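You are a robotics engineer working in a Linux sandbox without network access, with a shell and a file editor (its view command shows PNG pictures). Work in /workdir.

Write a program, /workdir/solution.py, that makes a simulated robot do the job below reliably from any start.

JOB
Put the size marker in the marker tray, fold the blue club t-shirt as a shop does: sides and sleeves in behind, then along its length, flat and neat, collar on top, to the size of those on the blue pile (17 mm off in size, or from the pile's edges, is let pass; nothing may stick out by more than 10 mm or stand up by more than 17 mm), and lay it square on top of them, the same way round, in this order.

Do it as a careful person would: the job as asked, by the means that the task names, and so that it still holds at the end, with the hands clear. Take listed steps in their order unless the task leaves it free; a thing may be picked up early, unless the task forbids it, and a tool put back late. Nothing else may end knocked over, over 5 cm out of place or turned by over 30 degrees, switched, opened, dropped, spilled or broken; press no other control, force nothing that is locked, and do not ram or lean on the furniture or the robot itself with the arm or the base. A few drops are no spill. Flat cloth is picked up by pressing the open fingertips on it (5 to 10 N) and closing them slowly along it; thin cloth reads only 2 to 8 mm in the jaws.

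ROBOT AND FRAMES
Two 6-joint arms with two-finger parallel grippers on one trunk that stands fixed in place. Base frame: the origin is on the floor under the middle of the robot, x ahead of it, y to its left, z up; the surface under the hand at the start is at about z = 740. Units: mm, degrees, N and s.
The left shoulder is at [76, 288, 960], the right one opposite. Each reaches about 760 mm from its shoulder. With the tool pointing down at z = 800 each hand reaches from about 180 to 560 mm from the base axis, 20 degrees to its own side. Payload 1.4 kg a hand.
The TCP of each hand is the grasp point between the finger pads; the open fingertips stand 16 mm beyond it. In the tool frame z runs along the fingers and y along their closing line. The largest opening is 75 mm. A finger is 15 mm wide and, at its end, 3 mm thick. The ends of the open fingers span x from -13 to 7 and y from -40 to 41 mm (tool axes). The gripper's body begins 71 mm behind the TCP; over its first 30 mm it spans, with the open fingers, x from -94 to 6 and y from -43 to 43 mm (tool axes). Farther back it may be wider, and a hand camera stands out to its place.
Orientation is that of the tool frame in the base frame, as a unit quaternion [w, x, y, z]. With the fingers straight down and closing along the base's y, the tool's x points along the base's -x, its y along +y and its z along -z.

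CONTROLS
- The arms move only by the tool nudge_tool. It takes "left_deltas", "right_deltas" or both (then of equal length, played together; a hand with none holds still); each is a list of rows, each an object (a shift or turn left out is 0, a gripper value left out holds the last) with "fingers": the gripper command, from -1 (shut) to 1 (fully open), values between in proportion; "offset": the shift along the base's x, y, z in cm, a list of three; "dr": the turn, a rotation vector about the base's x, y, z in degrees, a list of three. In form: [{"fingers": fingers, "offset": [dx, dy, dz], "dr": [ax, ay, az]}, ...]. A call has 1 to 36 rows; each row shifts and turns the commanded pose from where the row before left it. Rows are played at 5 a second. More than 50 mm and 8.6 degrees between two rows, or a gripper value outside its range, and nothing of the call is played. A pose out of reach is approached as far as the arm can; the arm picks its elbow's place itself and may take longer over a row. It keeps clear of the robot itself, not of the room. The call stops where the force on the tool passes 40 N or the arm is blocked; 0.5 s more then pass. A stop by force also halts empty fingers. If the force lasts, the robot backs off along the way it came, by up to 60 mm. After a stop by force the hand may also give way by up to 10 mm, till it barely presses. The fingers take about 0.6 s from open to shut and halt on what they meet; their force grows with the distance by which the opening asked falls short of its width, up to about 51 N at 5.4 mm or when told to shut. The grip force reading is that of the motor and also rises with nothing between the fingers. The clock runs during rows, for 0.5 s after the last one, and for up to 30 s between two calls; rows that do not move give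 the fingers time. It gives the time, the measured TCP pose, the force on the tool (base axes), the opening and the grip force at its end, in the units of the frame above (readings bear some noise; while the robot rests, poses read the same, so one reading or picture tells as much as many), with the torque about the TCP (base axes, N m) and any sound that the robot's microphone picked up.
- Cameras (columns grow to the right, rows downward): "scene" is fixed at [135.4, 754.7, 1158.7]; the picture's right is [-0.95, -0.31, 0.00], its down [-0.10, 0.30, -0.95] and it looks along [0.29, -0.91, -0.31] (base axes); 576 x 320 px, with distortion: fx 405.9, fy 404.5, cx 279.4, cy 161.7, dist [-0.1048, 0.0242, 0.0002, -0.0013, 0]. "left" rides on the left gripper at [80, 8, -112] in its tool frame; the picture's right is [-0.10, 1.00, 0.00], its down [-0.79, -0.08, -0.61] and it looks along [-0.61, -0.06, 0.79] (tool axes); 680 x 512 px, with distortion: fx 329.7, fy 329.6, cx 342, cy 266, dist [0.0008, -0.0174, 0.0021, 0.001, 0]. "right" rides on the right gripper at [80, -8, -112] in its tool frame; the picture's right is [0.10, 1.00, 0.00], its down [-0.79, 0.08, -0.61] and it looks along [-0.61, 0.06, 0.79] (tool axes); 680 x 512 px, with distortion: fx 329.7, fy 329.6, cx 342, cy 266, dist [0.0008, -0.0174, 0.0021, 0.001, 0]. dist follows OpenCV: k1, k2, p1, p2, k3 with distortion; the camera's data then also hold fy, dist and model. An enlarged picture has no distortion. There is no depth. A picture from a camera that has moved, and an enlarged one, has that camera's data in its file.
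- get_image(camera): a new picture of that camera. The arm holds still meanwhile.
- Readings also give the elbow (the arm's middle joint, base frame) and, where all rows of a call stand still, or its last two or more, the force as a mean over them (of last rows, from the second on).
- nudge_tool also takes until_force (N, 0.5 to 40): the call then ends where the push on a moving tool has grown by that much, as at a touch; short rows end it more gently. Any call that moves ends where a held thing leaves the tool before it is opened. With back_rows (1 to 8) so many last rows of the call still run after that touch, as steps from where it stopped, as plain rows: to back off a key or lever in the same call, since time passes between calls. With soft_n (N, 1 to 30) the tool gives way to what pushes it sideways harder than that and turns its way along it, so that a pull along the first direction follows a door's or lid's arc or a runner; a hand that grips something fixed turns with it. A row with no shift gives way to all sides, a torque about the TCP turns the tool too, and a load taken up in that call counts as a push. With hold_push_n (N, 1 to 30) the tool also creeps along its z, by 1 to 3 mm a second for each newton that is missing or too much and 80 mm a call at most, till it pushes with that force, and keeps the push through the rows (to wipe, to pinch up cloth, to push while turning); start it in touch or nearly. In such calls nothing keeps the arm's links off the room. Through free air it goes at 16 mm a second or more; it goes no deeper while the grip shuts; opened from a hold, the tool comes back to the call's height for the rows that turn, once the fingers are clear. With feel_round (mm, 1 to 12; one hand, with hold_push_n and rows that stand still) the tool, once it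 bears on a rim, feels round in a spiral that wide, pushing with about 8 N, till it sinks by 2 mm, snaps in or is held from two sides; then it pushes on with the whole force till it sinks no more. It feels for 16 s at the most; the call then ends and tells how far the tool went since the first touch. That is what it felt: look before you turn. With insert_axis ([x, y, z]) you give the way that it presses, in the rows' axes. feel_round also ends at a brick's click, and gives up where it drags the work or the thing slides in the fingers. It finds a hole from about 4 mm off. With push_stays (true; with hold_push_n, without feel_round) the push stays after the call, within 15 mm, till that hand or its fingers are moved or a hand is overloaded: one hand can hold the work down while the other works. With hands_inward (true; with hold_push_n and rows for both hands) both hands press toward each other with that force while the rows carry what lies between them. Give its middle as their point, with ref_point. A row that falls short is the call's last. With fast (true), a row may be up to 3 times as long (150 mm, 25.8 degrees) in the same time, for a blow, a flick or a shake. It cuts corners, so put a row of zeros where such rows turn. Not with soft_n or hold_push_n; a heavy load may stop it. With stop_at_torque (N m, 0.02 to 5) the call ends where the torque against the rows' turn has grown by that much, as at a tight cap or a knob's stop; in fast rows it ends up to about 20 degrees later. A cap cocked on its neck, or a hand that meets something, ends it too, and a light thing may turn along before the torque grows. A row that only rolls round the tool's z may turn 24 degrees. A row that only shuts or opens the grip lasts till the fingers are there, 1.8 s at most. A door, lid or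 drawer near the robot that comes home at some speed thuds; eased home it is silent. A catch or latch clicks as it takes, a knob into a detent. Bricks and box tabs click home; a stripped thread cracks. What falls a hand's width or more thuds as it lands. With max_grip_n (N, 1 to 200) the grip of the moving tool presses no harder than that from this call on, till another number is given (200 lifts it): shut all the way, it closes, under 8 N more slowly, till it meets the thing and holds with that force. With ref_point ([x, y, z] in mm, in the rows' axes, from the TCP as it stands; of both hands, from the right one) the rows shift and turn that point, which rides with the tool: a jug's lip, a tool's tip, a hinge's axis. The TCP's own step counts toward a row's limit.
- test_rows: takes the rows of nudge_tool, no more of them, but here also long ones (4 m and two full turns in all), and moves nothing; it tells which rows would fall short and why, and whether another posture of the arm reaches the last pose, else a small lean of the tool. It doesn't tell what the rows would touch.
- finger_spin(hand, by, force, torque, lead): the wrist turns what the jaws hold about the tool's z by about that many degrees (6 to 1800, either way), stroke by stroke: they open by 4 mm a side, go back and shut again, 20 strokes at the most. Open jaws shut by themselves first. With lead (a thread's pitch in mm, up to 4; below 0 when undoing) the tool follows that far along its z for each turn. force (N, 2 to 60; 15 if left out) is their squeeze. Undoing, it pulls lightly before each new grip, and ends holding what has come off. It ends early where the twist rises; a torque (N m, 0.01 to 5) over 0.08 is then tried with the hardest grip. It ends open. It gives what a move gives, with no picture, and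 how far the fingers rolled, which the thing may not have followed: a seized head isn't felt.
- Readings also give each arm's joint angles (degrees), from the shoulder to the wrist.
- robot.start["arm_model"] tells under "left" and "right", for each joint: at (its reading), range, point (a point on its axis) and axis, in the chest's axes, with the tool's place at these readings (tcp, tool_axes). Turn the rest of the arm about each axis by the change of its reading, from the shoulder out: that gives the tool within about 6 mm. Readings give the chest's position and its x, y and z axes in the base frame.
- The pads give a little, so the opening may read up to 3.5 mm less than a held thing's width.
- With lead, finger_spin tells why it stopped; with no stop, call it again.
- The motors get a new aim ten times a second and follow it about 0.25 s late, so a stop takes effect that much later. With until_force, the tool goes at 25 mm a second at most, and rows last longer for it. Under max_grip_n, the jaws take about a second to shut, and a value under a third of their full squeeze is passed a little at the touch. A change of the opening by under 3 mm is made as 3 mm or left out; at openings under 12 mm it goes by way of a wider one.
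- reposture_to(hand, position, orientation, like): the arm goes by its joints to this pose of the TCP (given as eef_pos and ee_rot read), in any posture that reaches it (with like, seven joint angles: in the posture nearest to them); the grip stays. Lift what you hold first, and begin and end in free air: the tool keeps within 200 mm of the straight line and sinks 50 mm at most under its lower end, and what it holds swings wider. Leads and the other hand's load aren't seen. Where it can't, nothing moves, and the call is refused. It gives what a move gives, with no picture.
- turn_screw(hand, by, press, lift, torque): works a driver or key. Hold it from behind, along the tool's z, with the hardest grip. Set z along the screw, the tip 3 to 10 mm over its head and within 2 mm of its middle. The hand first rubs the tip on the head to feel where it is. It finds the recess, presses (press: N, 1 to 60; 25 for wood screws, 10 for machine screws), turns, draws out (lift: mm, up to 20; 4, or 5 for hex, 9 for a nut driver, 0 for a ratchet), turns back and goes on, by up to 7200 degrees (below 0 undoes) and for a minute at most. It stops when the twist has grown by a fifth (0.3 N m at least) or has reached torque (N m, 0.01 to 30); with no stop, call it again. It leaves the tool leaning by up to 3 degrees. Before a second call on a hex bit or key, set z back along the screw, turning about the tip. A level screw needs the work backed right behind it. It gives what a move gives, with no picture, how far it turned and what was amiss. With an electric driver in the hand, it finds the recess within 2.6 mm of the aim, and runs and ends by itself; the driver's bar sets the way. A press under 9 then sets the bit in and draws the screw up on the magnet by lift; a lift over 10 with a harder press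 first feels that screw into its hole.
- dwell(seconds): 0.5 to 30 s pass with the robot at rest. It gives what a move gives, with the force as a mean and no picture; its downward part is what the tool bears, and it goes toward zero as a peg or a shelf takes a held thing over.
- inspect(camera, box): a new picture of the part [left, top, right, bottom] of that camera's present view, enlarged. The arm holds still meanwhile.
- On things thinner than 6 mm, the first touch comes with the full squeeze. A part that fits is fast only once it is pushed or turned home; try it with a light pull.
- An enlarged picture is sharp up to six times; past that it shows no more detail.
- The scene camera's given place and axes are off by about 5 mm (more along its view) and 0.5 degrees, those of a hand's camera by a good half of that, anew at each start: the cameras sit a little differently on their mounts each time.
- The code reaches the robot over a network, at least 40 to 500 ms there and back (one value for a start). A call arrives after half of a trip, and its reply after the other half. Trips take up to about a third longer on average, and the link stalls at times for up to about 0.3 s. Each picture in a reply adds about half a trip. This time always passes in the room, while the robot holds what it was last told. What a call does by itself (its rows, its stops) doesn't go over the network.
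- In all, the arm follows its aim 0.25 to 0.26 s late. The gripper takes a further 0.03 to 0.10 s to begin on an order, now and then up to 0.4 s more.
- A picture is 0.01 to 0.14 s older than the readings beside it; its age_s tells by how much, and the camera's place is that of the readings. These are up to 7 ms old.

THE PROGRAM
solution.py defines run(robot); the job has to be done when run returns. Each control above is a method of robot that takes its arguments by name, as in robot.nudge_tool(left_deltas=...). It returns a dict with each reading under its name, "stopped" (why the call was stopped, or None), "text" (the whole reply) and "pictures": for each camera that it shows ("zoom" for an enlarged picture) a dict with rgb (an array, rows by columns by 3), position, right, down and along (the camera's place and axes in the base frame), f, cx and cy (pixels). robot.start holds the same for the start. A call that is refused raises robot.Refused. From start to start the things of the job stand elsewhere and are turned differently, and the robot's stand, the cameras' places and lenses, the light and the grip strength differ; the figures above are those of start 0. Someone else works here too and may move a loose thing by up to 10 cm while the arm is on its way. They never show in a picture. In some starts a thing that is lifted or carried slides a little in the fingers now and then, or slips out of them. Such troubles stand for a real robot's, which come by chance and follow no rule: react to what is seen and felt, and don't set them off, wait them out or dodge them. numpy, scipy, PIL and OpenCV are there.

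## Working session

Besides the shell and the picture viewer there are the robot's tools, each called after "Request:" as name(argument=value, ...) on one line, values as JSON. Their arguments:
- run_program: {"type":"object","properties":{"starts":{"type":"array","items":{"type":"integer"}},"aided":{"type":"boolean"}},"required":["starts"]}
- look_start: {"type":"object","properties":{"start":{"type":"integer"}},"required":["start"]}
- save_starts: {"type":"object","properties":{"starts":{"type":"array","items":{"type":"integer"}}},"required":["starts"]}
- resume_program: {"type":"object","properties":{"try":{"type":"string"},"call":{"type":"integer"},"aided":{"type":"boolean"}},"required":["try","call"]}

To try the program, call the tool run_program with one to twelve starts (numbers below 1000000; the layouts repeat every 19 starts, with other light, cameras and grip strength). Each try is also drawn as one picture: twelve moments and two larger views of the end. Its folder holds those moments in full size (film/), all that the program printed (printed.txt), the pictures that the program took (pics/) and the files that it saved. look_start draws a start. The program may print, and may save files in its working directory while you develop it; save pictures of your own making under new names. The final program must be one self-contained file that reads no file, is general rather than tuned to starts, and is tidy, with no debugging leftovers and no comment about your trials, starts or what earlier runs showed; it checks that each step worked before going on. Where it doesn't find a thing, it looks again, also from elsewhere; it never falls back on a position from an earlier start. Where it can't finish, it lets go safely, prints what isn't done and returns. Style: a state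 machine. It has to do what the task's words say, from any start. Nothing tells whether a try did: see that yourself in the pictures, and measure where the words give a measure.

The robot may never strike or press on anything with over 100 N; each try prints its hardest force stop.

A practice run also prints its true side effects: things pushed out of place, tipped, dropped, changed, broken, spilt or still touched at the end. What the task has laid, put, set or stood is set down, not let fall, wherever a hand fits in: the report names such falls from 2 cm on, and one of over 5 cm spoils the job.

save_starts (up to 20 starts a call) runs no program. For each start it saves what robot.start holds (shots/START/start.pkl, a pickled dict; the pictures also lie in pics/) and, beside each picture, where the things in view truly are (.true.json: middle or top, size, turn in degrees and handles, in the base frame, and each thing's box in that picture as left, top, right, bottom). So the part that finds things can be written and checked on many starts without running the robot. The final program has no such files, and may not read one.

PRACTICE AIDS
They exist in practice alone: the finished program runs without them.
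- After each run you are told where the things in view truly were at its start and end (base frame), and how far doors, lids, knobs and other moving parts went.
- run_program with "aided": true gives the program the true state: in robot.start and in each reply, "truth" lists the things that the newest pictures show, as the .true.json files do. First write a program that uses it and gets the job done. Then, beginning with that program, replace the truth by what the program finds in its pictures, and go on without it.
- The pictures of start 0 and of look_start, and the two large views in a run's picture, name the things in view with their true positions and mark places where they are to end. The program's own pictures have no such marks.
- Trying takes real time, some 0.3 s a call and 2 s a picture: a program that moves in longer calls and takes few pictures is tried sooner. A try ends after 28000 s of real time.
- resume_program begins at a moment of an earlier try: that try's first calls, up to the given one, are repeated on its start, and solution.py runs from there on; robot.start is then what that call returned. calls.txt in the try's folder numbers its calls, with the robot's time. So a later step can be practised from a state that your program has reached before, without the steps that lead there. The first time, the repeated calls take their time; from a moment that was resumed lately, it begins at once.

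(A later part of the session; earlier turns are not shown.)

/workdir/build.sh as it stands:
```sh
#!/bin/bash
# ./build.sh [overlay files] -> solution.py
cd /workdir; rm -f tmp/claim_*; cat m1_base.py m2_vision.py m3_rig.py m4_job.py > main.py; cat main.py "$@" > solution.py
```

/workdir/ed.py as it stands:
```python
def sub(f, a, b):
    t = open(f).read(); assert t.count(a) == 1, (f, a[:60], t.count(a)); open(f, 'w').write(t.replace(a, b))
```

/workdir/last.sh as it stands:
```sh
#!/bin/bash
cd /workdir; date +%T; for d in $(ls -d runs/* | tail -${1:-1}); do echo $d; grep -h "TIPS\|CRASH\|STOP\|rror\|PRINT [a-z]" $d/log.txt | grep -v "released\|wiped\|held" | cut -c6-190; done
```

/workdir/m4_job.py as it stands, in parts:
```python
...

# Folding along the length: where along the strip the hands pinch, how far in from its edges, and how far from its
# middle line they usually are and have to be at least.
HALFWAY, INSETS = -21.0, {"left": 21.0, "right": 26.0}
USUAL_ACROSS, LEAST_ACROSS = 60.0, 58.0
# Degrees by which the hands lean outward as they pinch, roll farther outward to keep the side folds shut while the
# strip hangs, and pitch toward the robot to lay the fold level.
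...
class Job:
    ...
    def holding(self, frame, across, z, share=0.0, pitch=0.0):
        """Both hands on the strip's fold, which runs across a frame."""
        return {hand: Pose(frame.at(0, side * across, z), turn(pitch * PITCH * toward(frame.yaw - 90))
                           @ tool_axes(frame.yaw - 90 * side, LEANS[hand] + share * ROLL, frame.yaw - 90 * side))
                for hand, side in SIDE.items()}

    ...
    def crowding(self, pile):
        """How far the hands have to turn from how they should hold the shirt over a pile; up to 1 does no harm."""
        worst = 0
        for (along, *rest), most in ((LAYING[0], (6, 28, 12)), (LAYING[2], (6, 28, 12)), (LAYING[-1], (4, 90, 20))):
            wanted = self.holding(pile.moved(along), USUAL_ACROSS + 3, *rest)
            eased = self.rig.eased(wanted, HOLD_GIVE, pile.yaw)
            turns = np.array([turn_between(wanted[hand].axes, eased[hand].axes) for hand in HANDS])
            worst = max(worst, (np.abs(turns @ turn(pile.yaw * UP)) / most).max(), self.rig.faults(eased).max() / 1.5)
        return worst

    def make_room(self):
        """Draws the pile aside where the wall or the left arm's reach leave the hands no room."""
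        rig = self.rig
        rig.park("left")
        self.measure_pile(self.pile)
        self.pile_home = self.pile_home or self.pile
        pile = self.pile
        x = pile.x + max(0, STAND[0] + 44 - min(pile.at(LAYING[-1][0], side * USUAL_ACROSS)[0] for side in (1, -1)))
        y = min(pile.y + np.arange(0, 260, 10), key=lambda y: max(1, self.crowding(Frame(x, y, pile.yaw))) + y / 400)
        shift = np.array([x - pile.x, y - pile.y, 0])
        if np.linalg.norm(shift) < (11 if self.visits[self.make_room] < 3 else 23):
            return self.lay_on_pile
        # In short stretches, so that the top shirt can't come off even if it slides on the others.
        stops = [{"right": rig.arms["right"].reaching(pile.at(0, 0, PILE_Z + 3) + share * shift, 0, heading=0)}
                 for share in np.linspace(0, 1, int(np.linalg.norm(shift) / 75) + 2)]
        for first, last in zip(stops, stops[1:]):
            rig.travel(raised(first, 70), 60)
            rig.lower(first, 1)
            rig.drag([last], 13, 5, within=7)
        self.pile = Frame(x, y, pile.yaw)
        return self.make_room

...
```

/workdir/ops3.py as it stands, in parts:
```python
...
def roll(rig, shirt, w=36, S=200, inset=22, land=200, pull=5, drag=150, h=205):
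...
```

```bash
cd /workdir && ./last.sh 3
```

```text
18:54:36
runs/085_start267
{'run': '075_start267', 'pull': 6, 'spread': -6, 'lifting': [(0, 772, 0, 0), (0, 800, 0.5, 0), (5, 835, 1, 0)]}
pinch [ 6.3 54.1] [  2.8 -61.8] 6.9 8.3
pinch own [-172, 29, -179, -38, 115, 35, 107, -76] neck [199, -20] z [742, 741, 744, 741] top 774.0 corners [193, -94, 194, 68, -165, 96, -171, -93]
hang own [-27, 10, -16, -43, 2, 33, -25, -25] neck [21, -38] z [835, 840, 880, 850] top 1047.0 corners [42, -109, 27, 71, -41, 61, -42, -72]
hang own [-25, 21, 5, -40, 2, 47, -9, -17] neck [28, -26] z [843, 839, 887, 852] top 1048.0 corners [60, -96, 34, 75, -35, 80, -25, -69]
laid own [78, 36, 81, -38, 42, 61, 78, -3] neck [105, -14] z [814, 810, 817, 809] top 836.0 corners [99, -94, 89, 113, -115, 84, -115, -78]
W laid [ 91.  93.  98. 109. 110.] [82. 85. 90. 96. 97.] [173. 178. 188. 205. 207.]
runs/086_start267
{'run': '075_start267', 'pull': 6, 'spread': -6, 'lifting': [(0, 772, 0, 0), (50, 880, 0.8, 0)], 'top': 70}
pinch [ 6.3 54.1] [  2.8 -61.8] 6.9 8.3
pinch own [-172, 29, -179, -38, 115, 35, 107, -76] neck [199, -20] z [742, 741, 744, 741] top 774.0 corners [193, -94, 194, 68, -165, 96, -171, -93]
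hang own [-25, 22, -11, -33, 3, 42, -25, -15] neck [24, -26] z [834, 832, 879, 844] top 1041.0 corners [55, -96, 32, 78, -35, 76, -34, -65]
hang own [-21, 20, 16, -33, 4, 44, -10, -17] neck [35, -33] z [843, 845, 891, 853] top 1053.0 corners [59, -105, 26, 76, -34, 76, -5, -83]
laid own [77, 33, 81, -27, 41, 60, 77, -4] neck [105, -14] z [813, 813, 817, 809] top 835.0 corners [99, -93, 90, 114, -116, 84, -114, -79]
W laid [ 91.  93.  99. 108. 111.] [82. 85. 89. 93. 95.] [173. 179. 188. 202. 206.]
runs/087_start267
{'run': '075_start267', 'pull': 6, 'spread': -6, 'lifting': [(0, 772, 0, 0), (-50, 880, 0.8, 0)], 'top': -60}
pinch [ 6.3 54.1] [  2.8 -61.8] 6.9 8.3
pinch own [-172, 29, -179, -38, 115, 35, 107, -76] neck [199, -20] z [742, 741, 744, 741] top 774.0 corners [193, -94, 194, 68, -165, 96, -171, -93]
hang own [-26, 16, -18, -35, 2, 23, -35, -21] neck [24, -35] z [831, 835, 872, 848] top 1043.0 corners [46, -98, 33, 69, -40, 64, -42, -64]
hang own [-25, 24, 2, -35, 4, 35, -18, -16] neck [32, -25] z [849, 846, 888, 860] top 1055.0 corners [71, -90, 38, 75, -34, 79, -3, -82]
laid own [72, 34, 80, -37, 46, 51, 77, -3] neck [104, -15] z [817, 814, 822, 809] top 836.0 corners [97, -95, 90, 112, -114, 84, -114, -79]
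W laid [ 89.  91.  96. 106. 107.] [83. 86. 90. 95. 96.] [172. 177. 186. 201. 203.]
```

```bash
cd /workdir; python3 - <<'E'
from ed import sub
sub('m4_job.py', '''# Folding along the length: where along the strip the hands pinch, how far in from its edges, and how far from its
# middle line they usually are and have to be at least.
HALFWAY, INSETS = -21.0, {"left": 21.0, "right": 26.0}
USUAL_ACROSS, LEAST_ACROSS = 60.0, 58.0
''', '''# Folding along the length: where along the strip the hands pinch and how far in from its edges; how far from its
# middle line they usually are, have to be at least, and keep while it hangs, as a taut fold spreads the shoulders.
HALFWAY, INSETS = -21.0, {"left": 21.0, "right": 26.0}
USUAL_ACROSS, LEAST_ACROSS, HANGING_ACROSS = 63.0, 58.0, 58.0
''')
sub('m4_job.py', '''        """Both hands on the strip's fold, which runs across a frame."""
''', '''        """Both hands on the strip's fold, which runs across a frame; they come closer together as they roll."""
        across -= share * max(0, across - HANGING_ACROSS)
''')
sub('m4_job.py', '''USUAL_ACROSS + 3, *rest)''', '''USUAL_ACROSS, *rest)''')
sub('m4_job.py', '''STAND[0] + 44 - min(''', '''STAND[0] + 43 - min(''')
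sub('m4_job.py', '''[1] + 8
''', '''[1] + 5
''')
E
./build.sh; awk 'length>120' solution.py | wc -l; python3 dry.py 2>&1 | grep -v Done | cut -c1-200; ./build.sh dev2.py
```

```text
0
== 0 calls 106 rows 1068 cpu 9 room 2 ({'withdraw': 0}, array([ 0., 60.]))
== 1 calls 107 rows 1072 cpu 10 room 2 ({'lay_on_pile': 23, 'withdraw': 1}, array([ 0., 30.]))
== 2 calls 106 rows 1059 cpu 8 room 2 ({'wipe_fold': 40, 'withdraw': 6}, array([ 7., 40.]))
== 3 calls 95 rows 978 cpu 5 room 1 ({'withdraw': 0}, array([0., 0.]))
== 4 calls 94 rows 988 cpu 6 room 1 ({'lay_on_pile': 24, 'withdraw': 0}, array([0., 0.]))
== 5 calls 111 rows 1090 cpu 8 room 2 ({'lay_on_pile': 23, 'wipe_fold': 35, 'withdraw': 7}, array([ 7., 80.]))
== 6 calls 111 rows 1084 cpu 8 room 2 ({'wipe_fold': 40, 'withdraw': 7}, array([10., 80.]))
== 7 calls 94 rows 978 cpu 4 room 1 ({'withdraw': 0}, array([0., 0.]))
== 8 calls 116 rows 1158 cpu 12 room 2 ({'lay_on_pile': 27, 'wipe_fold': 23, 'withdraw': 0}, array([  0., 210.])) return_pile[ 19.  -1. 235.  74. 127.  77.]
== 9 calls 95 rows 991 cpu 6 room 1 ({'withdraw': 2}, array([0., 0.]))
== 10 calls 105 rows 1071 cpu 6 room 2 ({'withdraw': 2}, array([ 0., 40.]))
== 11 calls 106 rows 1072 cpu 9 room 2 ({'lay_on_pile': 22, 'withdraw': 0}, array([ 0., 20.]))
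== 12 calls 105 rows 1072 cpu 7 room 2 ({'withdraw': 0}, array([ 0., 50.]))
== 13 calls 95 rows 981 cpu 6 room 1 ({'lay_on_pile': 25, 'wipe_fold': 37, 'withdraw': 17}, array([0., 0.])) check_laid[ 15.  -3.  44.  77.  23. 105.]
== 14 calls 110 rows 1124 cpu 10 room 2 ({'lay_on_pile': 23, 'withdraw': 0}, array([  0., 140.]))
== 15 calls 105 rows 1076 cpu 10 room 2 ({'wipe_fold': 23, 'withdraw': 0}, array([ 0., 40.]))
== 16 calls 106 rows 1060 cpu 7 room 2 ({'wipe_fold': 36, 'withdraw': 2}, array([ 0., 20.]))
== 17 calls 93 rows 972 cpu 5 room 1 ({'lay_on_pile': 22, 'withdraw': 0}, array([0., 0.]))
== 18 calls 93 rows 979 cpu 5 room 1 ({'lay_on_pile': 23, 'withdraw': 0}, array([0., 0.]))
```

Request:
run_program(starts=[400,401,402,403,404,405,406,407,408,409,410,411], aided=true)

```text
start 400: the program ran to its end; ended at 345 s after 174 calls; force stops 0; side effects: none; picture: runs/088_start400/film.png
truly, at the start (base frame, mm): size marker middle [302.0, -280.0, 812.0], turned -77.0 degrees; tray top [555.0, -275.0, 744.0], turned -90.0 degrees; blue club t-shirt middle [430.0, 162.0, 742.0], its own corners (two of the hem, then the upper outer ends) [[184.0, 307.0, 742.0], [215.0, -25.0, 742.0], [568.0, -78.0, 743.0], [521.0, 424.0, 743.0]], the middle of its top edge [632.0, 181.0, 742.0], 100% lying open; folded club t-shirt middle [347.0, -270.0, 792.0], turned -76.0 degrees; folded club t-shirt middle [352.0, -261.0, 771.0], turned -75.0 degrees; folded club t-shirt middle [348.0, -266.0, 750.0], turned -78.0 degrees; marker tray middle [555.0, -275.0, 748.0], turned -90.0 degrees
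truly, at the end (base frame, mm): size marker middle [559.0, -277.0, 754.0], turned -1.0 degrees; tray top [555.0, -275.0, 744.0], turned -90.0 degrees; blue club t-shirt middle [330.0, -284.0, 816.0], its own corners (two of the hem, then the upper outer ends) [[412.0, -254.0, 815.0], [417.0, -277.0, 815.0], [361.0, -217.0, 822.0], [406.0, -265.0, 816.0]], the middle of its top edge [451.0, -287.0, 804.0], 27% lying open; folded club t-shirt middle [347.0, -277.0, 792.0], turned -76.0 degrees; folded club t-shirt middle [352.0, -269.0, 771.0], turned -75.0 degrees; folded club t-shirt middle [347.0, -269.0, 750.0], turned -77.0 degrees; marker tray middle [555.0, -275.0, 748.0], turned -90.0 degrees

start 401: the program ran to its end; ended at 405 s after 180 calls; force stops 0; side effects: none; picture: runs/088_start401/film.png
truly, at the start (base frame, mm): size marker middle [253.0, -257.0, 812.0], turned -92.0 degrees; tray top [505.0, -275.0, 744.0], turned -90.0 degrees; blue club t-shirt middle [412.0, 132.0, 742.0], its own corners (two of the hem, then the upper outer ends) [[180.0, 298.0, 742.0], [181.0, -35.0, 742.0], [528.0, -120.0, 743.0], [526.0, 385.0, 743.0]], the middle of its top edge [615.0, 133.0, 742.0], 100% lying open; folded club t-shirt middle [299.0, -260.0, 792.0], turned -92.0 degrees; folded club t-shirt middle [304.0, -256.0, 771.0], turned -91.0 degrees; folded club t-shirt middle [298.0, -264.0, 750.0], turned -94.0 degrees; marker tray middle [505.0, -275.0, 748.0], turned -90.0 degrees
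truly, at the end (base frame, mm): size marker middle [508.0, -277.0, 754.0], turned -179.0 degrees; tray top [505.0, -275.0, 744.0], turned -90.0 degrees; blue club t-shirt middle [293.0, -264.0, 816.0], its own corners (two of the hem, then the upper outer ends) [[373.0, -237.0, 809.0], [387.0, -314.0, 810.0], [342.0, -207.0, 821.0], [359.0, -302.0, 818.0]], the middle of its top edge [412.0, -283.0, 804.0], 30% lying open; folded club t-shirt middle [302.0, -264.0, 792.0], turned -93.0 degrees; folded club t-shirt middle [307.0, -265.0, 771.0], turned -92.0 degrees; folded club t-shirt middle [301.0, -267.0, 750.0], turned -94.0 degrees; marker tray middle [505.0, -275.0, 748.0], turned -90.0 degrees

start 402: the program ran to its end; ended at 361 s after 174 calls; force stops 0; side effects: none; picture: runs/088_start402/film.png
truly, at the start (base frame, mm): size marker middle [292.0, -254.0, 812.0], turned -92.0 degrees; tray top [555.0, -325.0, 744.0], turned -90.0 degrees; blue club t-shirt middle [484.0, 123.0, 742.0], its own corners (two of the hem, then the upper outer ends) [[275.0, 317.0, 742.0], [234.0, -13.0, 742.0], [566.0, -142.0, 743.0], [629.0, 359.0, 743.0]], the middle of its top edge [685.0, 98.0, 742.0], 100% lying open; folded club t-shirt middle [337.0, -256.0, 792.0], turned -92.0 degrees; folded club t-shirt middle [343.0, -252.0, 771.0], turned -90.0 degrees; folded club t-shirt middle [337.0, -260.0, 750.0], turned -93.0 degrees; marker tray middle [555.0, -325.0, 748.0], turned -90.0 degrees
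truly, at the end (base frame, mm): size marker middle [556.0, -325.0, 754.0], turned -179.0 degrees; tray top [555.0, -325.0, 744.0], turned -90.0 degrees; blue club t-shirt middle [326.0, -254.0, 816.0], its own corners (two of the hem, then the upper outer ends) [[420.0, -216.0, 814.0], [403.0, -291.0, 807.0], [380.0, -193.0, 823.0], [401.0, -275.0, 811.0]], the middle of its top edge [445.0, -280.0, 804.0], 28% lying open; folded club t-shirt middle [338.0, -261.0, 792.0], turned -95.0 degrees; folded club t-shirt middle [344.0, -252.0, 771.0], turned -91.0 degrees; folded club t-shirt middle [338.0, -260.0, 750.0], turned -93.0 degrees; marker tray middle [555.0, -325.0, 748.0], turned -90.0 degrees

start 403: the program ran to its end; ended at 356 s after 179 calls; force stops 0; side effects: none; picture: runs/088_start403/film.png
truly, at the start (base frame, mm): size marker middle [328.0, -300.0, 812.0], turned -87.0 degrees; tray top [605.0, -375.0, 744.0], turned -90.0 degrees; blue club t-shirt middle [513.0, 96.0, 742.0], its own corners (two of the hem, then the upper outer ends) [[259.0, 225.0, 742.0], [309.0, -104.0, 742.0], [665.0, -136.0, 743.0], [588.0, 363.0, 743.0]], the middle of its top edge [714.0, 126.0, 742.0], 100% lying open; folded club t-shirt middle [373.0, -299.0, 792.0], turned -87.0 degrees; folded club t-shirt middle [381.0, -291.0, 771.0], turned -86.0 degrees; folded club t-shirt middle [376.0, -300.0, 750.0], turned -89.0 degrees; marker tray middle [605.0, -375.0, 748.0], turned -90.0 degrees
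truly, at the end (base frame, mm): size marker middle [611.0, -373.0, 754.0], turned 0.0 degrees; tray top [605.0, -375.0, 744.0], turned -90.0 degrees; blue club t-shirt middle [357.0, -296.0, 816.0], its own corners (two of the hem, then the upper outer ends) [[445.0, -201.0, 802.0], [442.0, -308.0, 809.0], [401.0, -240.0, 811.0], [412.0, -292.0, 807.0]], the middle of its top edge [472.0, -308.0, 804.0], 28% lying open; folded club t-shirt middle [374.0, -303.0, 792.0], turned -90.0 degrees; folded club t-shirt middle [381.0, -292.0, 771.0], turned -86.0 degrees; folded club t-shirt middle [376.0, -300.0, 750.0], turned -89.0 degrees

start 404: the program ran to its end; ended at 377 s after 186 calls; force stops 0; side effects: none; picture: runs/088_start404/film.png
truly, at the start (base frame, mm): size marker middle [255.0, -299.0, 812.0], turned -87.0 degrees; tray top [505.0, -275.0, 744.0], turned -90.0 degrees; blue club t-shirt middle [429.0, 168.0, 742.0], its own corners (two of the hem, then the upper outer ends) [[202.0, 340.0, 742.0], [194.0, 7.0, 742.0], [538.0, -87.0, 743.0], [550.0, 417.0, 743.0]], the middle of its top edge [632.0, 163.0, 742.0], 100% lying open; folded club t-shirt middle [300.0, -297.0, 792.0], turned -87.0 degrees; folded club t-shirt middle [307.0, -289.0, 771.0], turned -86.0 degrees; folded club t-shirt middle [302.0, -297.0, 750.0], turned -88.0 degrees; marker tray middle [505.0, -275.0, 748.0], turned -90.0 degrees
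truly, at the end (base frame, mm): size marker middle [503.0, -278.0, 754.0], turned 1.0 degrees; tray top [505.0, -275.0, 744.0], turned -90.0 degrees; blue club t-shirt middle [299.0, -307.0, 817.0], its own corners (two of the hem, then the upper outer ends) [[365.0, -281.0, 811.0], [389.0, -320.0, 816.0], [336.0, -249.0, 816.0], [361.0, -287.0, 812.0]], the middle of its top edge [421.0, -317.0, 804.0], 27% lying open; folded club t-shirt middle [319.0, -303.0, 792.0], turned -85.0 degrees; folded club t-shirt middle [325.0, -297.0, 771.0], turned -84.0 degrees; folded club t-shirt middle [318.0, -297.0, 750.0], turned -85.0 degrees; marker tray middle [505.0, -275.0, 748.0], turned -90.0 degrees

start 405: the program ran to its end; ended at 441 s after 193 calls; force stops 0; side effects: none; picture: runs/088_start405/film.png
truly, at the start (base frame, mm): size marker middle [256.0, -283.0, 812.0], turned -97.0 degrees; tray top [505.0, -275.0, 744.0], turned -90.0 degrees; blue club t-shirt middle [464.0, 171.0, 742.0], its own corners (two of the hem, then the upper outer ends) [[187.0, 241.0, 742.0], [309.0, -69.0, 742.0], [663.0, -22.0, 743.0], [478.0, 448.0, 743.0]], the middle of its top edge [653.0, 245.0, 742.0], 100% lying open; folded club t-shirt middle [301.0, -289.0, 792.0], turned -97.0 degrees; folded club t-shirt middle [307.0, -290.0, 771.0], turned -96.0 degrees; folded club t-shirt middle [301.0, -297.0, 750.0], turned -98.0 degrees; marker tray middle [505.0, -275.0, 748.0], turned -90.0 degrees
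truly, at the end (base frame, mm): size marker middle [510.0, -276.0, 754.0], turned 180.0 degrees; tray top [505.0, -275.0, 744.0], turned -90.0 degrees; blue club t-shirt middle [300.0, -293.0, 816.0], its own corners (two of the hem, then the upper outer ends) [[391.0, -259.0, 807.0], [372.0, -328.0, 815.0], [362.0, -235.0, 829.0], [364.0, -294.0, 809.0]], the middle of its top edge [419.0, -318.0, 804.0], 28% lying open; folded club t-shirt middle [313.0, -294.0, 792.0], turned -97.0 degrees; folded club t-shirt middle [318.0, -298.0, 771.0], turned -96.0 degrees; folded club t-shirt middle [312.0, -297.0, 750.0], turned -97.0 degrees; marker tray middle [505.0, -275.0, 748.0], turned -90.0 degrees

start 406: the program ran to its end; ended at 331 s after 163 calls; force stops 0; side effects: none; picture: runs/088_start406/film.png
truly, at the start (base frame, mm): size marker middle [295.0, -206.0, 812.0], turned -95.0 degrees; tray top [555.0, -325.0, 744.0], turned -90.0 degrees; blue club t-shirt middle [477.0, 132.0, 742.0], its own corners (two of the hem, then the upper outer ends) [[234.0, 281.0, 742.0], [259.0, -51.0, 742.0], [610.0, -111.0, 743.0], [573.0, 393.0, 743.0]], the middle of its top edge [679.0, 148.0, 742.0], 100% lying open; folded club t-shirt middle [340.0, -211.0, 792.0], turned -95.0 degrees; folded club t-shirt middle [346.0, -209.0, 771.0], turned -94.0 degrees; folded club t-shirt middle [340.0, -217.0, 750.0], turned -96.0 degrees; marker tray middle [555.0, -325.0, 748.0], turned -90.0 degrees
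truly, at the end (base frame, mm): size marker middle [556.0, -324.0, 754.0], turned -179.0 degrees; tray top [555.0, -325.0, 744.0], turned -90.0 degrees; blue club t-shirt middle [325.0, -207.0, 818.0], its own corners (two of the hem, then the upper outer ends) [[426.0, -182.0, 810.0], [406.0, -206.0, 812.0], [379.0, -156.0, 822.0], [392.0, -193.0, 815.0]], the middle of its top edge [438.0, -239.0, 804.0], 26% lying open; folded club t-shirt middle [341.0, -211.0, 792.0], turned -95.0 degrees; folded club t-shirt middle [347.0, -209.0, 771.0], turned -94.0 degrees; folded club t-shirt middle [340.0, -217.0, 750.0], turned -96.0 degrees; marker tray middle [555.0, -325.0, 748.0], turned -90.0 degrees

start 407: the program ran to its end; ended at 394 s after 186 calls; force stops 0; side effects: none; picture: runs/088_start407/film.png
truly, at the start (base frame, mm): size marker middle [279.0, -558.0, 812.0], turned -90.0 degrees; tray top [555.0, -525.0, 744.0], turned -90.0 degrees; blue club t-shirt middle [437.0, -112.0, 742.0], its own corners (two of the hem, then the upper outer ends) [[184.0, 19.0, 742.0], [232.0, -310.0, 742.0], [587.0, -345.0, 743.0], [514.0, 154.0, 743.0]], the middle of its top edge [638.0, -83.0, 742.0], 100% lying open; folded club t-shirt middle [324.0, -559.0, 792.0], turned -90.0 degrees; folded club t-shirt middle [332.0, -554.0, 771.0], turned -89.0 degrees; folded club t-shirt middle [324.0, -562.0, 750.0], turned -92.0 degrees; marker tray middle [555.0, -525.0, 748.0], turned -90.0 degrees
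truly, at the end (base frame, mm): size marker middle [556.0, -527.0, 754.0], turned -1.0 degrees; tray top [555.0, -525.0, 744.0], turned -90.0 degrees; blue club t-shirt middle [298.0, -554.0, 816.0], its own corners (two of the hem, then the upper outer ends) [[385.0, -522.0, 817.0], [382.0, -578.0, 816.0], [342.0, -506.0, 819.0], [367.0, -577.0, 819.0]], the middle of its top edge [415.0, -563.0, 804.0], 29% lying open; folded club t-shirt middle [311.0, -550.0, 792.0], turned -89.0 degrees; folded club t-shirt middle [319.0, -547.0, 771.0], turned -88.0 degrees; folded club t-shirt middle [315.0, -547.0, 750.0], turned -89.0 degrees

start 408: the program ran to its end; ended at 345 s after 164 calls; force stops 0; side effects: none; picture: runs/088_start408/film.png
truly, at the start (base frame, mm): size marker middle [297.0, -262.0, 812.0], turned -86.0 degrees; tray top [555.0, -325.0, 744.0], turned -90.0 degrees; blue club t-shirt middle [500.0, 104.0, 742.0], its own corners (two of the hem, then the upper outer ends) [[292.0, 299.0, 742.0], [249.0, -31.0, 742.0], [581.0, -161.0, 743.0], [647.0, 339.0, 743.0]], the middle of its top edge [701.0, 78.0, 742.0], 100% lying open; folded club t-shirt middle [342.0, -259.0, 792.0], turned -85.0 degrees; folded club t-shirt middle [349.0, -250.0, 771.0], turned -84.0 degrees; folded club t-shirt middle [344.0, -258.0, 750.0], turned -87.0 degrees; marker tray middle [555.0, -325.0, 748.0], turned -90.0 degrees
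truly, at the end (base frame, mm): size marker middle [559.0, -329.0, 754.0], turned 1.0 degrees; tray top [555.0, -325.0, 744.0], turned -90.0 degrees; blue club t-shirt middle [333.0, -256.0, 818.0], its own corners (two of the hem, then the upper outer ends) [[426.0, -219.0, 816.0], [425.0, -273.0, 818.0], [374.0, -187.0, 823.0], [398.0, -251.0, 809.0]], the middle of its top edge [445.0, -260.0, 804.0], 27% lying open; folded club t-shirt middle [343.0, -259.0, 792.0], turned -85.0 degrees; folded club t-shirt middle [350.0, -250.0, 771.0], turned -84.0 degrees; folded club t-shirt middle [345.0, -258.0, 750.0], turned -87.0 degrees; marker tray middle [555.0, -325.0, 748.0], turned -90.0 degrees

start 409: the program ran to its end; ended at 337 s after 170 calls; force stops 0; side effects: none; picture: runs/088_start409/film.png
truly, at the start (base frame, mm): size marker middle [303.0, -291.0, 812.0], turned -96.0 degrees; tray top [555.0, -325.0, 744.0], turned -90.0 degrees; blue club t-shirt middle [466.0, 71.0, 742.0], its own corners (two of the hem, then the upper outer ends) [[220.0, 215.0, 742.0], [252.0, -116.0, 742.0], [604.0, -169.0, 743.0], [556.0, 334.0, 743.0]], the middle of its top edge [668.0, 91.0, 742.0], 100% lying open; folded club t-shirt middle [348.0, -297.0, 792.0], turned -96.0 degrees; folded club t-shirt middle [354.0, -296.0, 771.0], turned -95.0 degrees; folded club t-shirt middle [347.0, -304.0, 750.0], turned -98.0 degrees; marker tray middle [555.0, -325.0, 748.0], turned -90.0 degrees
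truly, at the end (base frame, mm): size marker middle [559.0, -328.0, 754.0], turned 1.0 degrees; tray top [555.0, -325.0, 744.0], turned -90.0 degrees; blue club t-shirt middle [327.0, -296.0, 815.0], its own corners (two of the hem, then the upper outer ends) [[424.0, -253.0, 812.0], [417.0, -338.0, 807.0], [377.0, -241.0, 820.0], [389.0, -288.0, 809.0]], the middle of its top edge [444.0, -322.0, 804.0], 28% lying open; folded club t-shirt middle [341.0, -303.0, 792.0], turned -96.0 degrees; folded club t-shirt middle [347.0, -305.0, 771.0], turned -95.0 degrees; folded club t-shirt middle [341.0, -307.0, 750.0], turned -98.0 degrees; marker tray middle [555.0, -325.0, 748.0], turned -90.0 degrees

start 410: the program ran to its end; ended at 394 s after 173 calls; force stops 0; side effects: none; picture: runs/088_start410/film.png
truly, at the start (base frame, mm): size marker middle [300.0, -309.0, 812.0], turned -80.0 degrees; tray top [555.0, -325.0, 744.0], turned -90.0 degrees; blue club t-shirt middle [479.0, 115.0, 742.0], its own corners (two of the hem, then the upper outer ends) [[204.0, 192.0, 742.0], [319.0, -121.0, 742.0], [673.0, -83.0, 743.0], [500.0, 391.0, 743.0]], the middle of its top edge [669.0, 185.0, 742.0], 100% lying open; folded club t-shirt middle [345.0, -302.0, 792.0], turned -80.0 degrees; folded club t-shirt middle [351.0, -291.0, 771.0], turned -79.0 degrees; folded club t-shirt middle [347.0, -298.0, 750.0], turned -82.0 degrees; marker tray middle [555.0, -325.0, 748.0], turned -90.0 degrees
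truly, at the end (base frame, mm): size marker middle [560.0, -326.0, 754.0], turned 1.0 degrees; tray top [555.0, -325.0, 744.0], turned -90.0 degrees; blue club t-shirt middle [329.0, -311.0, 817.0], its own corners (two of the hem, then the upper outer ends) [[410.0, -259.0, 807.0], [405.0, -317.0, 813.0], [362.0, -242.0, 826.0], [392.0, -306.0, 809.0]], the middle of its top edge [449.0, -301.0, 804.0], 28% lying open; folded club t-shirt middle [343.0, -310.0, 792.0], turned -80.0 degrees; folded club t-shirt middle [350.0, -300.0, 771.0], turned -79.0 degrees; folded club t-shirt middle [345.0, -301.0, 750.0], turned -81.0 degrees; marker tray middle [555.0, -325.0, 748.0], turned -90.0 degrees

start 411: the program ran to its end; ended at 447 s after 191 calls; force stops 0; side effects: none; picture: runs/088_start411/film.png
truly, at the start (base frame, mm): size marker middle [303.0, -279.0, 812.0], turned -105.0 degrees; tray top [555.0, -325.0, 744.0], turned -90.0 degrees; blue club t-shirt middle [525.0, 110.0, 742.0], its own corners (two of the hem, then the upper outer ends) [[274.0, 245.0, 742.0], [317.0, -86.0, 742.0], [672.0, -126.0, 743.0], [606.0, 375.0, 743.0]], the middle of its top edge [726.0, 136.0, 742.0], 100% lying open; folded club t-shirt middle [346.0, -291.0, 792.0], turned -105.0 degrees; folded club t-shirt middle [352.0, -293.0, 771.0], turned -104.0 degrees; folded club t-shirt middle [344.0, -296.0, 750.0], turned -106.0 degrees; marker tray middle [555.0, -325.0, 748.0], turned -90.0 degrees
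truly, at the end (base frame, mm): size marker middle [560.0, -327.0, 754.0], turned 179.0 degrees; tray top [555.0, -325.0, 744.0], turned -90.0 degrees; blue club t-shirt middle [322.0, -292.0, 817.0], its own corners (two of the hem, then the upper outer ends) [[413.0, -296.0, 820.0], [408.0, -336.0, 819.0], [383.0, -249.0, 823.0], [385.0, -302.0, 810.0]], the middle of its top edge [423.0, -343.0, 805.0], 27% lying open; folded club t-shirt middle [332.0, -302.0, 792.0], turned -108.0 degrees; folded club t-shirt middle [338.0, -302.0, 771.0], turned -104.0 degrees; folded club t-shirt middle [332.0, -299.0, 750.0], turned -106.0 degrees; marker tray middle [555.0, -325.0, 748.0], turned -90.0 degrees
```

```bash
cd /workdir; r=$(ls runs | tail -1 | cut -c1-3); echo $r; for d in runs/${r}_start*; do echo -n "${d#*start} "; grep 'TIPS last' $d/log.txt | sed 's/TIPS last //' | tr '\n' ' '; echo "pats $(grep -c 'TIPS patted' $d/log.txt) $(grep -h 'PRINT\|CRASH\|STOP' $d/log.txt | cut -c1-110 | tr '\n' ' ')"; done; for d in runs/${r}_start*; do echo -n "${d#*start} "; grep 'PILES last' $d/log.txt; done; python3 -W ignore meas.py $r | cut -c1-90
```

```text
088
400 own [69, 7, 68, -17, 28, 55, 60, -3] neck [98, -35] z [815, 815, 822, 816] top 839.0 corners [109, -88, 93, 84, -119, 75, -120, -86] pats 0 PRINT Done. 
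401 own [69, 31, 88, -45, 37, 59, 59, -35] neck [111, -13] z [809, 810, 821, 818] top 836.0 corners [90, 104, -113, 80, -110, -88, 108, -91] pats 0 PRINT Done. 
402 own [78, 52, 67, -24, 36, 71, 64, -8] neck [108, -10] z [814, 807, 823, 811] top 840.0 corners [83, 106, -119, 74, -117, -81, 103, -88] pats 1 PRINT Done. 
403 own [71, 102, 68, -5, 27, 63, 38, 11] neck [98, -5] z [802, 809, 811, 807] top 836.0 corners [102, -82, 79, 99, -125, 71, -115, -80] pats 1 143 [lay_on_pile/pinch/press] t=286.6 rt=66 STOP stopped in row 16 (right hand): the held thing left the tool; PRINT Done. 
404 own [48, 18, 68, -23, 22, 52, 43, 12] neck [100, -23] z [811, 816, 816, 812] top 839.0 corners [97, -98, 87, 81, -121, 79, -115, -93] pats 0 58 [move_marker/carry] t=101.5 rt=4 STOP stopped in row 14 (right hand): the held thing left the tool; the com PRINT move_marker: what the fingers held has slipped out PRINT Done. 
405 own [73, 44, 63, -27, 41, 65, 51, 6] neck [108, -11] z [807, 815, 829, 809] top 838.0 corners [94, 87, -111, 81, -114, -91, 109, -89] pats 0 PRINT Done. 
406 own [82, 36, 64, 11, 33, 58, 49, 22] neck [99, -19] z [810, 812, 822, 815] top 840.0 corners [98, 75, -111, 83, -111, -86, 100, -89] pats 0 PRINT Done. 
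407 own [74, 27, 71, -29, 32, 43, 56, -28] neck [104, -15] z [817, 816, 819, 819] top 838.0 corners [95, -100, 92, 92, -115, 79, -110, -95] pats 0 PRINT Done. 
408 own [86, 33, 80, -21, 37, 69, 55, 3] neck [102, -10] z [816, 818, 823, 809] top 837.0 corners [103, -84, 91, 97, -110, 84, -106, -83] pats 0 PRINT Done. 
409 own [77, 58, 79, -27, 29, 65, 46, 20] neck [104, -8] z [812, 807, 820, 809] top 837.0 corners [93, 92, -121, 80, -112, -81, 103, -85] pats 0 PRINT Done. 
410 own [75, 39, 60, -18, 31, 64, 49, -5] neck [106, -10] z [807, 813, 826, 809] top 840.0 corners [107, -87, 98, 87, -117, 78, -117, -86] pats 0 PRINT Done. 
411 own [75, 31, 83, -9, 32, 66, 50, 16] neck [99, -11] z [820, 819, 823, 810] top 837.0 corners [85, 96, -114, 84, -108, -84, 100, -85] pats 1 PRINT move_marker: the size marker is no longer where it was PRINT Done. 
400 PILES last [-1, 6, 3] [6, 13, 4] [1, 14, 2] from home [-1, -11]
401 PILES last [-5, 5, -1] [0, 5, 0] [-5, 2, -2] from home [4, 0]
402 PILES last [-2, -2, -4] [4, 7, 0] [-2, -1, -2] from home [1, -1]
403 PILES last [0, -3, -4] [7, 8, 0] [2, 0, -3] from home [-2, -3]
404 PILES last [1, 7, 0] [7, 12, 1] [0, 13, 0] from home [17, -6]
405 PILES last [-1, 3, -1] [5, 0, 0] [-1, 0, -1] from home [12, 3]
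406 PILES last [-1, -1, 0] [5, 2, 1] [-1, -7, -1] from home [1, 6]
407 PILES last [6, 10, -1] [14, 13, 0] [10, 13, -1] from home [-13, 12]
408 PILES last [-1, 2, 0] [6, 10, 1] [1, 3, -2] from home [-1, -1]
409 PILES last [2, -1, 0] [8, -3, 1] [2, -5, -2] from home [-6, 1]
410 PILES last [0, 4, -1] [9, 12, 0] [4, 12, -2] from home [-4, -12]
411 PILES last [3, -3, 0] [8, -1, 4] [2, 0, 2] from home [-12, -6]
 400 L  84  81  83  84  84 R  85  88  92  97   . W 169 169 175 181   . far 117 | 
 401 L  87  89  93  99  98 R  92  94  97  97  98 W 179 183 190 196 195 far 121 | 
 402 L  90  93  99 103  96 R  83  84  86  89  90 W 173 176 185 193 186 far 124 | 
 403 L  85  93 100 109  97 R  84  83  85  87   . W 169 176 185 195   . far 114 | 
 404 L  84  83  84  83  79 R  94  93  93  96  98 W 178 176 177 179 177 far 114 | 
 405 L  91  91  92  95  90 R  94  96 100  93  92 W 185 187 192 189 182 far 117 | 
 406 L  87  85  84  83  81 R  88  88  93  93  95 W 175 174 177 176 176 far 120 | 
 407 L  87  87  92  97  93 R  91  92  93  95   . W 178 180 185 193   . far 115 | 
 408 L  89  91  94  99  99 R  84  84  87  88  88 W 173 175 181 187 187 far 131 | 
 409 L  89  89  93  97  94 R  85  86  89  89  89 W 174 175 182 186 183 far 118 | 
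 410 L  84  82  84  89  86 R  85  85  86  87  89 W 170 167 170 176 175 far 116 | 
 411 L  93  97 100 106 101 R  89  90  94  90  83 W 181 187 194 196 184 far 120 | 
```

```bash
cd /workdir && ./build.sh && cp solution.py keep/solution_089.py && wc -l solution.py && awk 'length>120' solution.py | wc -l
```

```text
1320 solution.py
0
```

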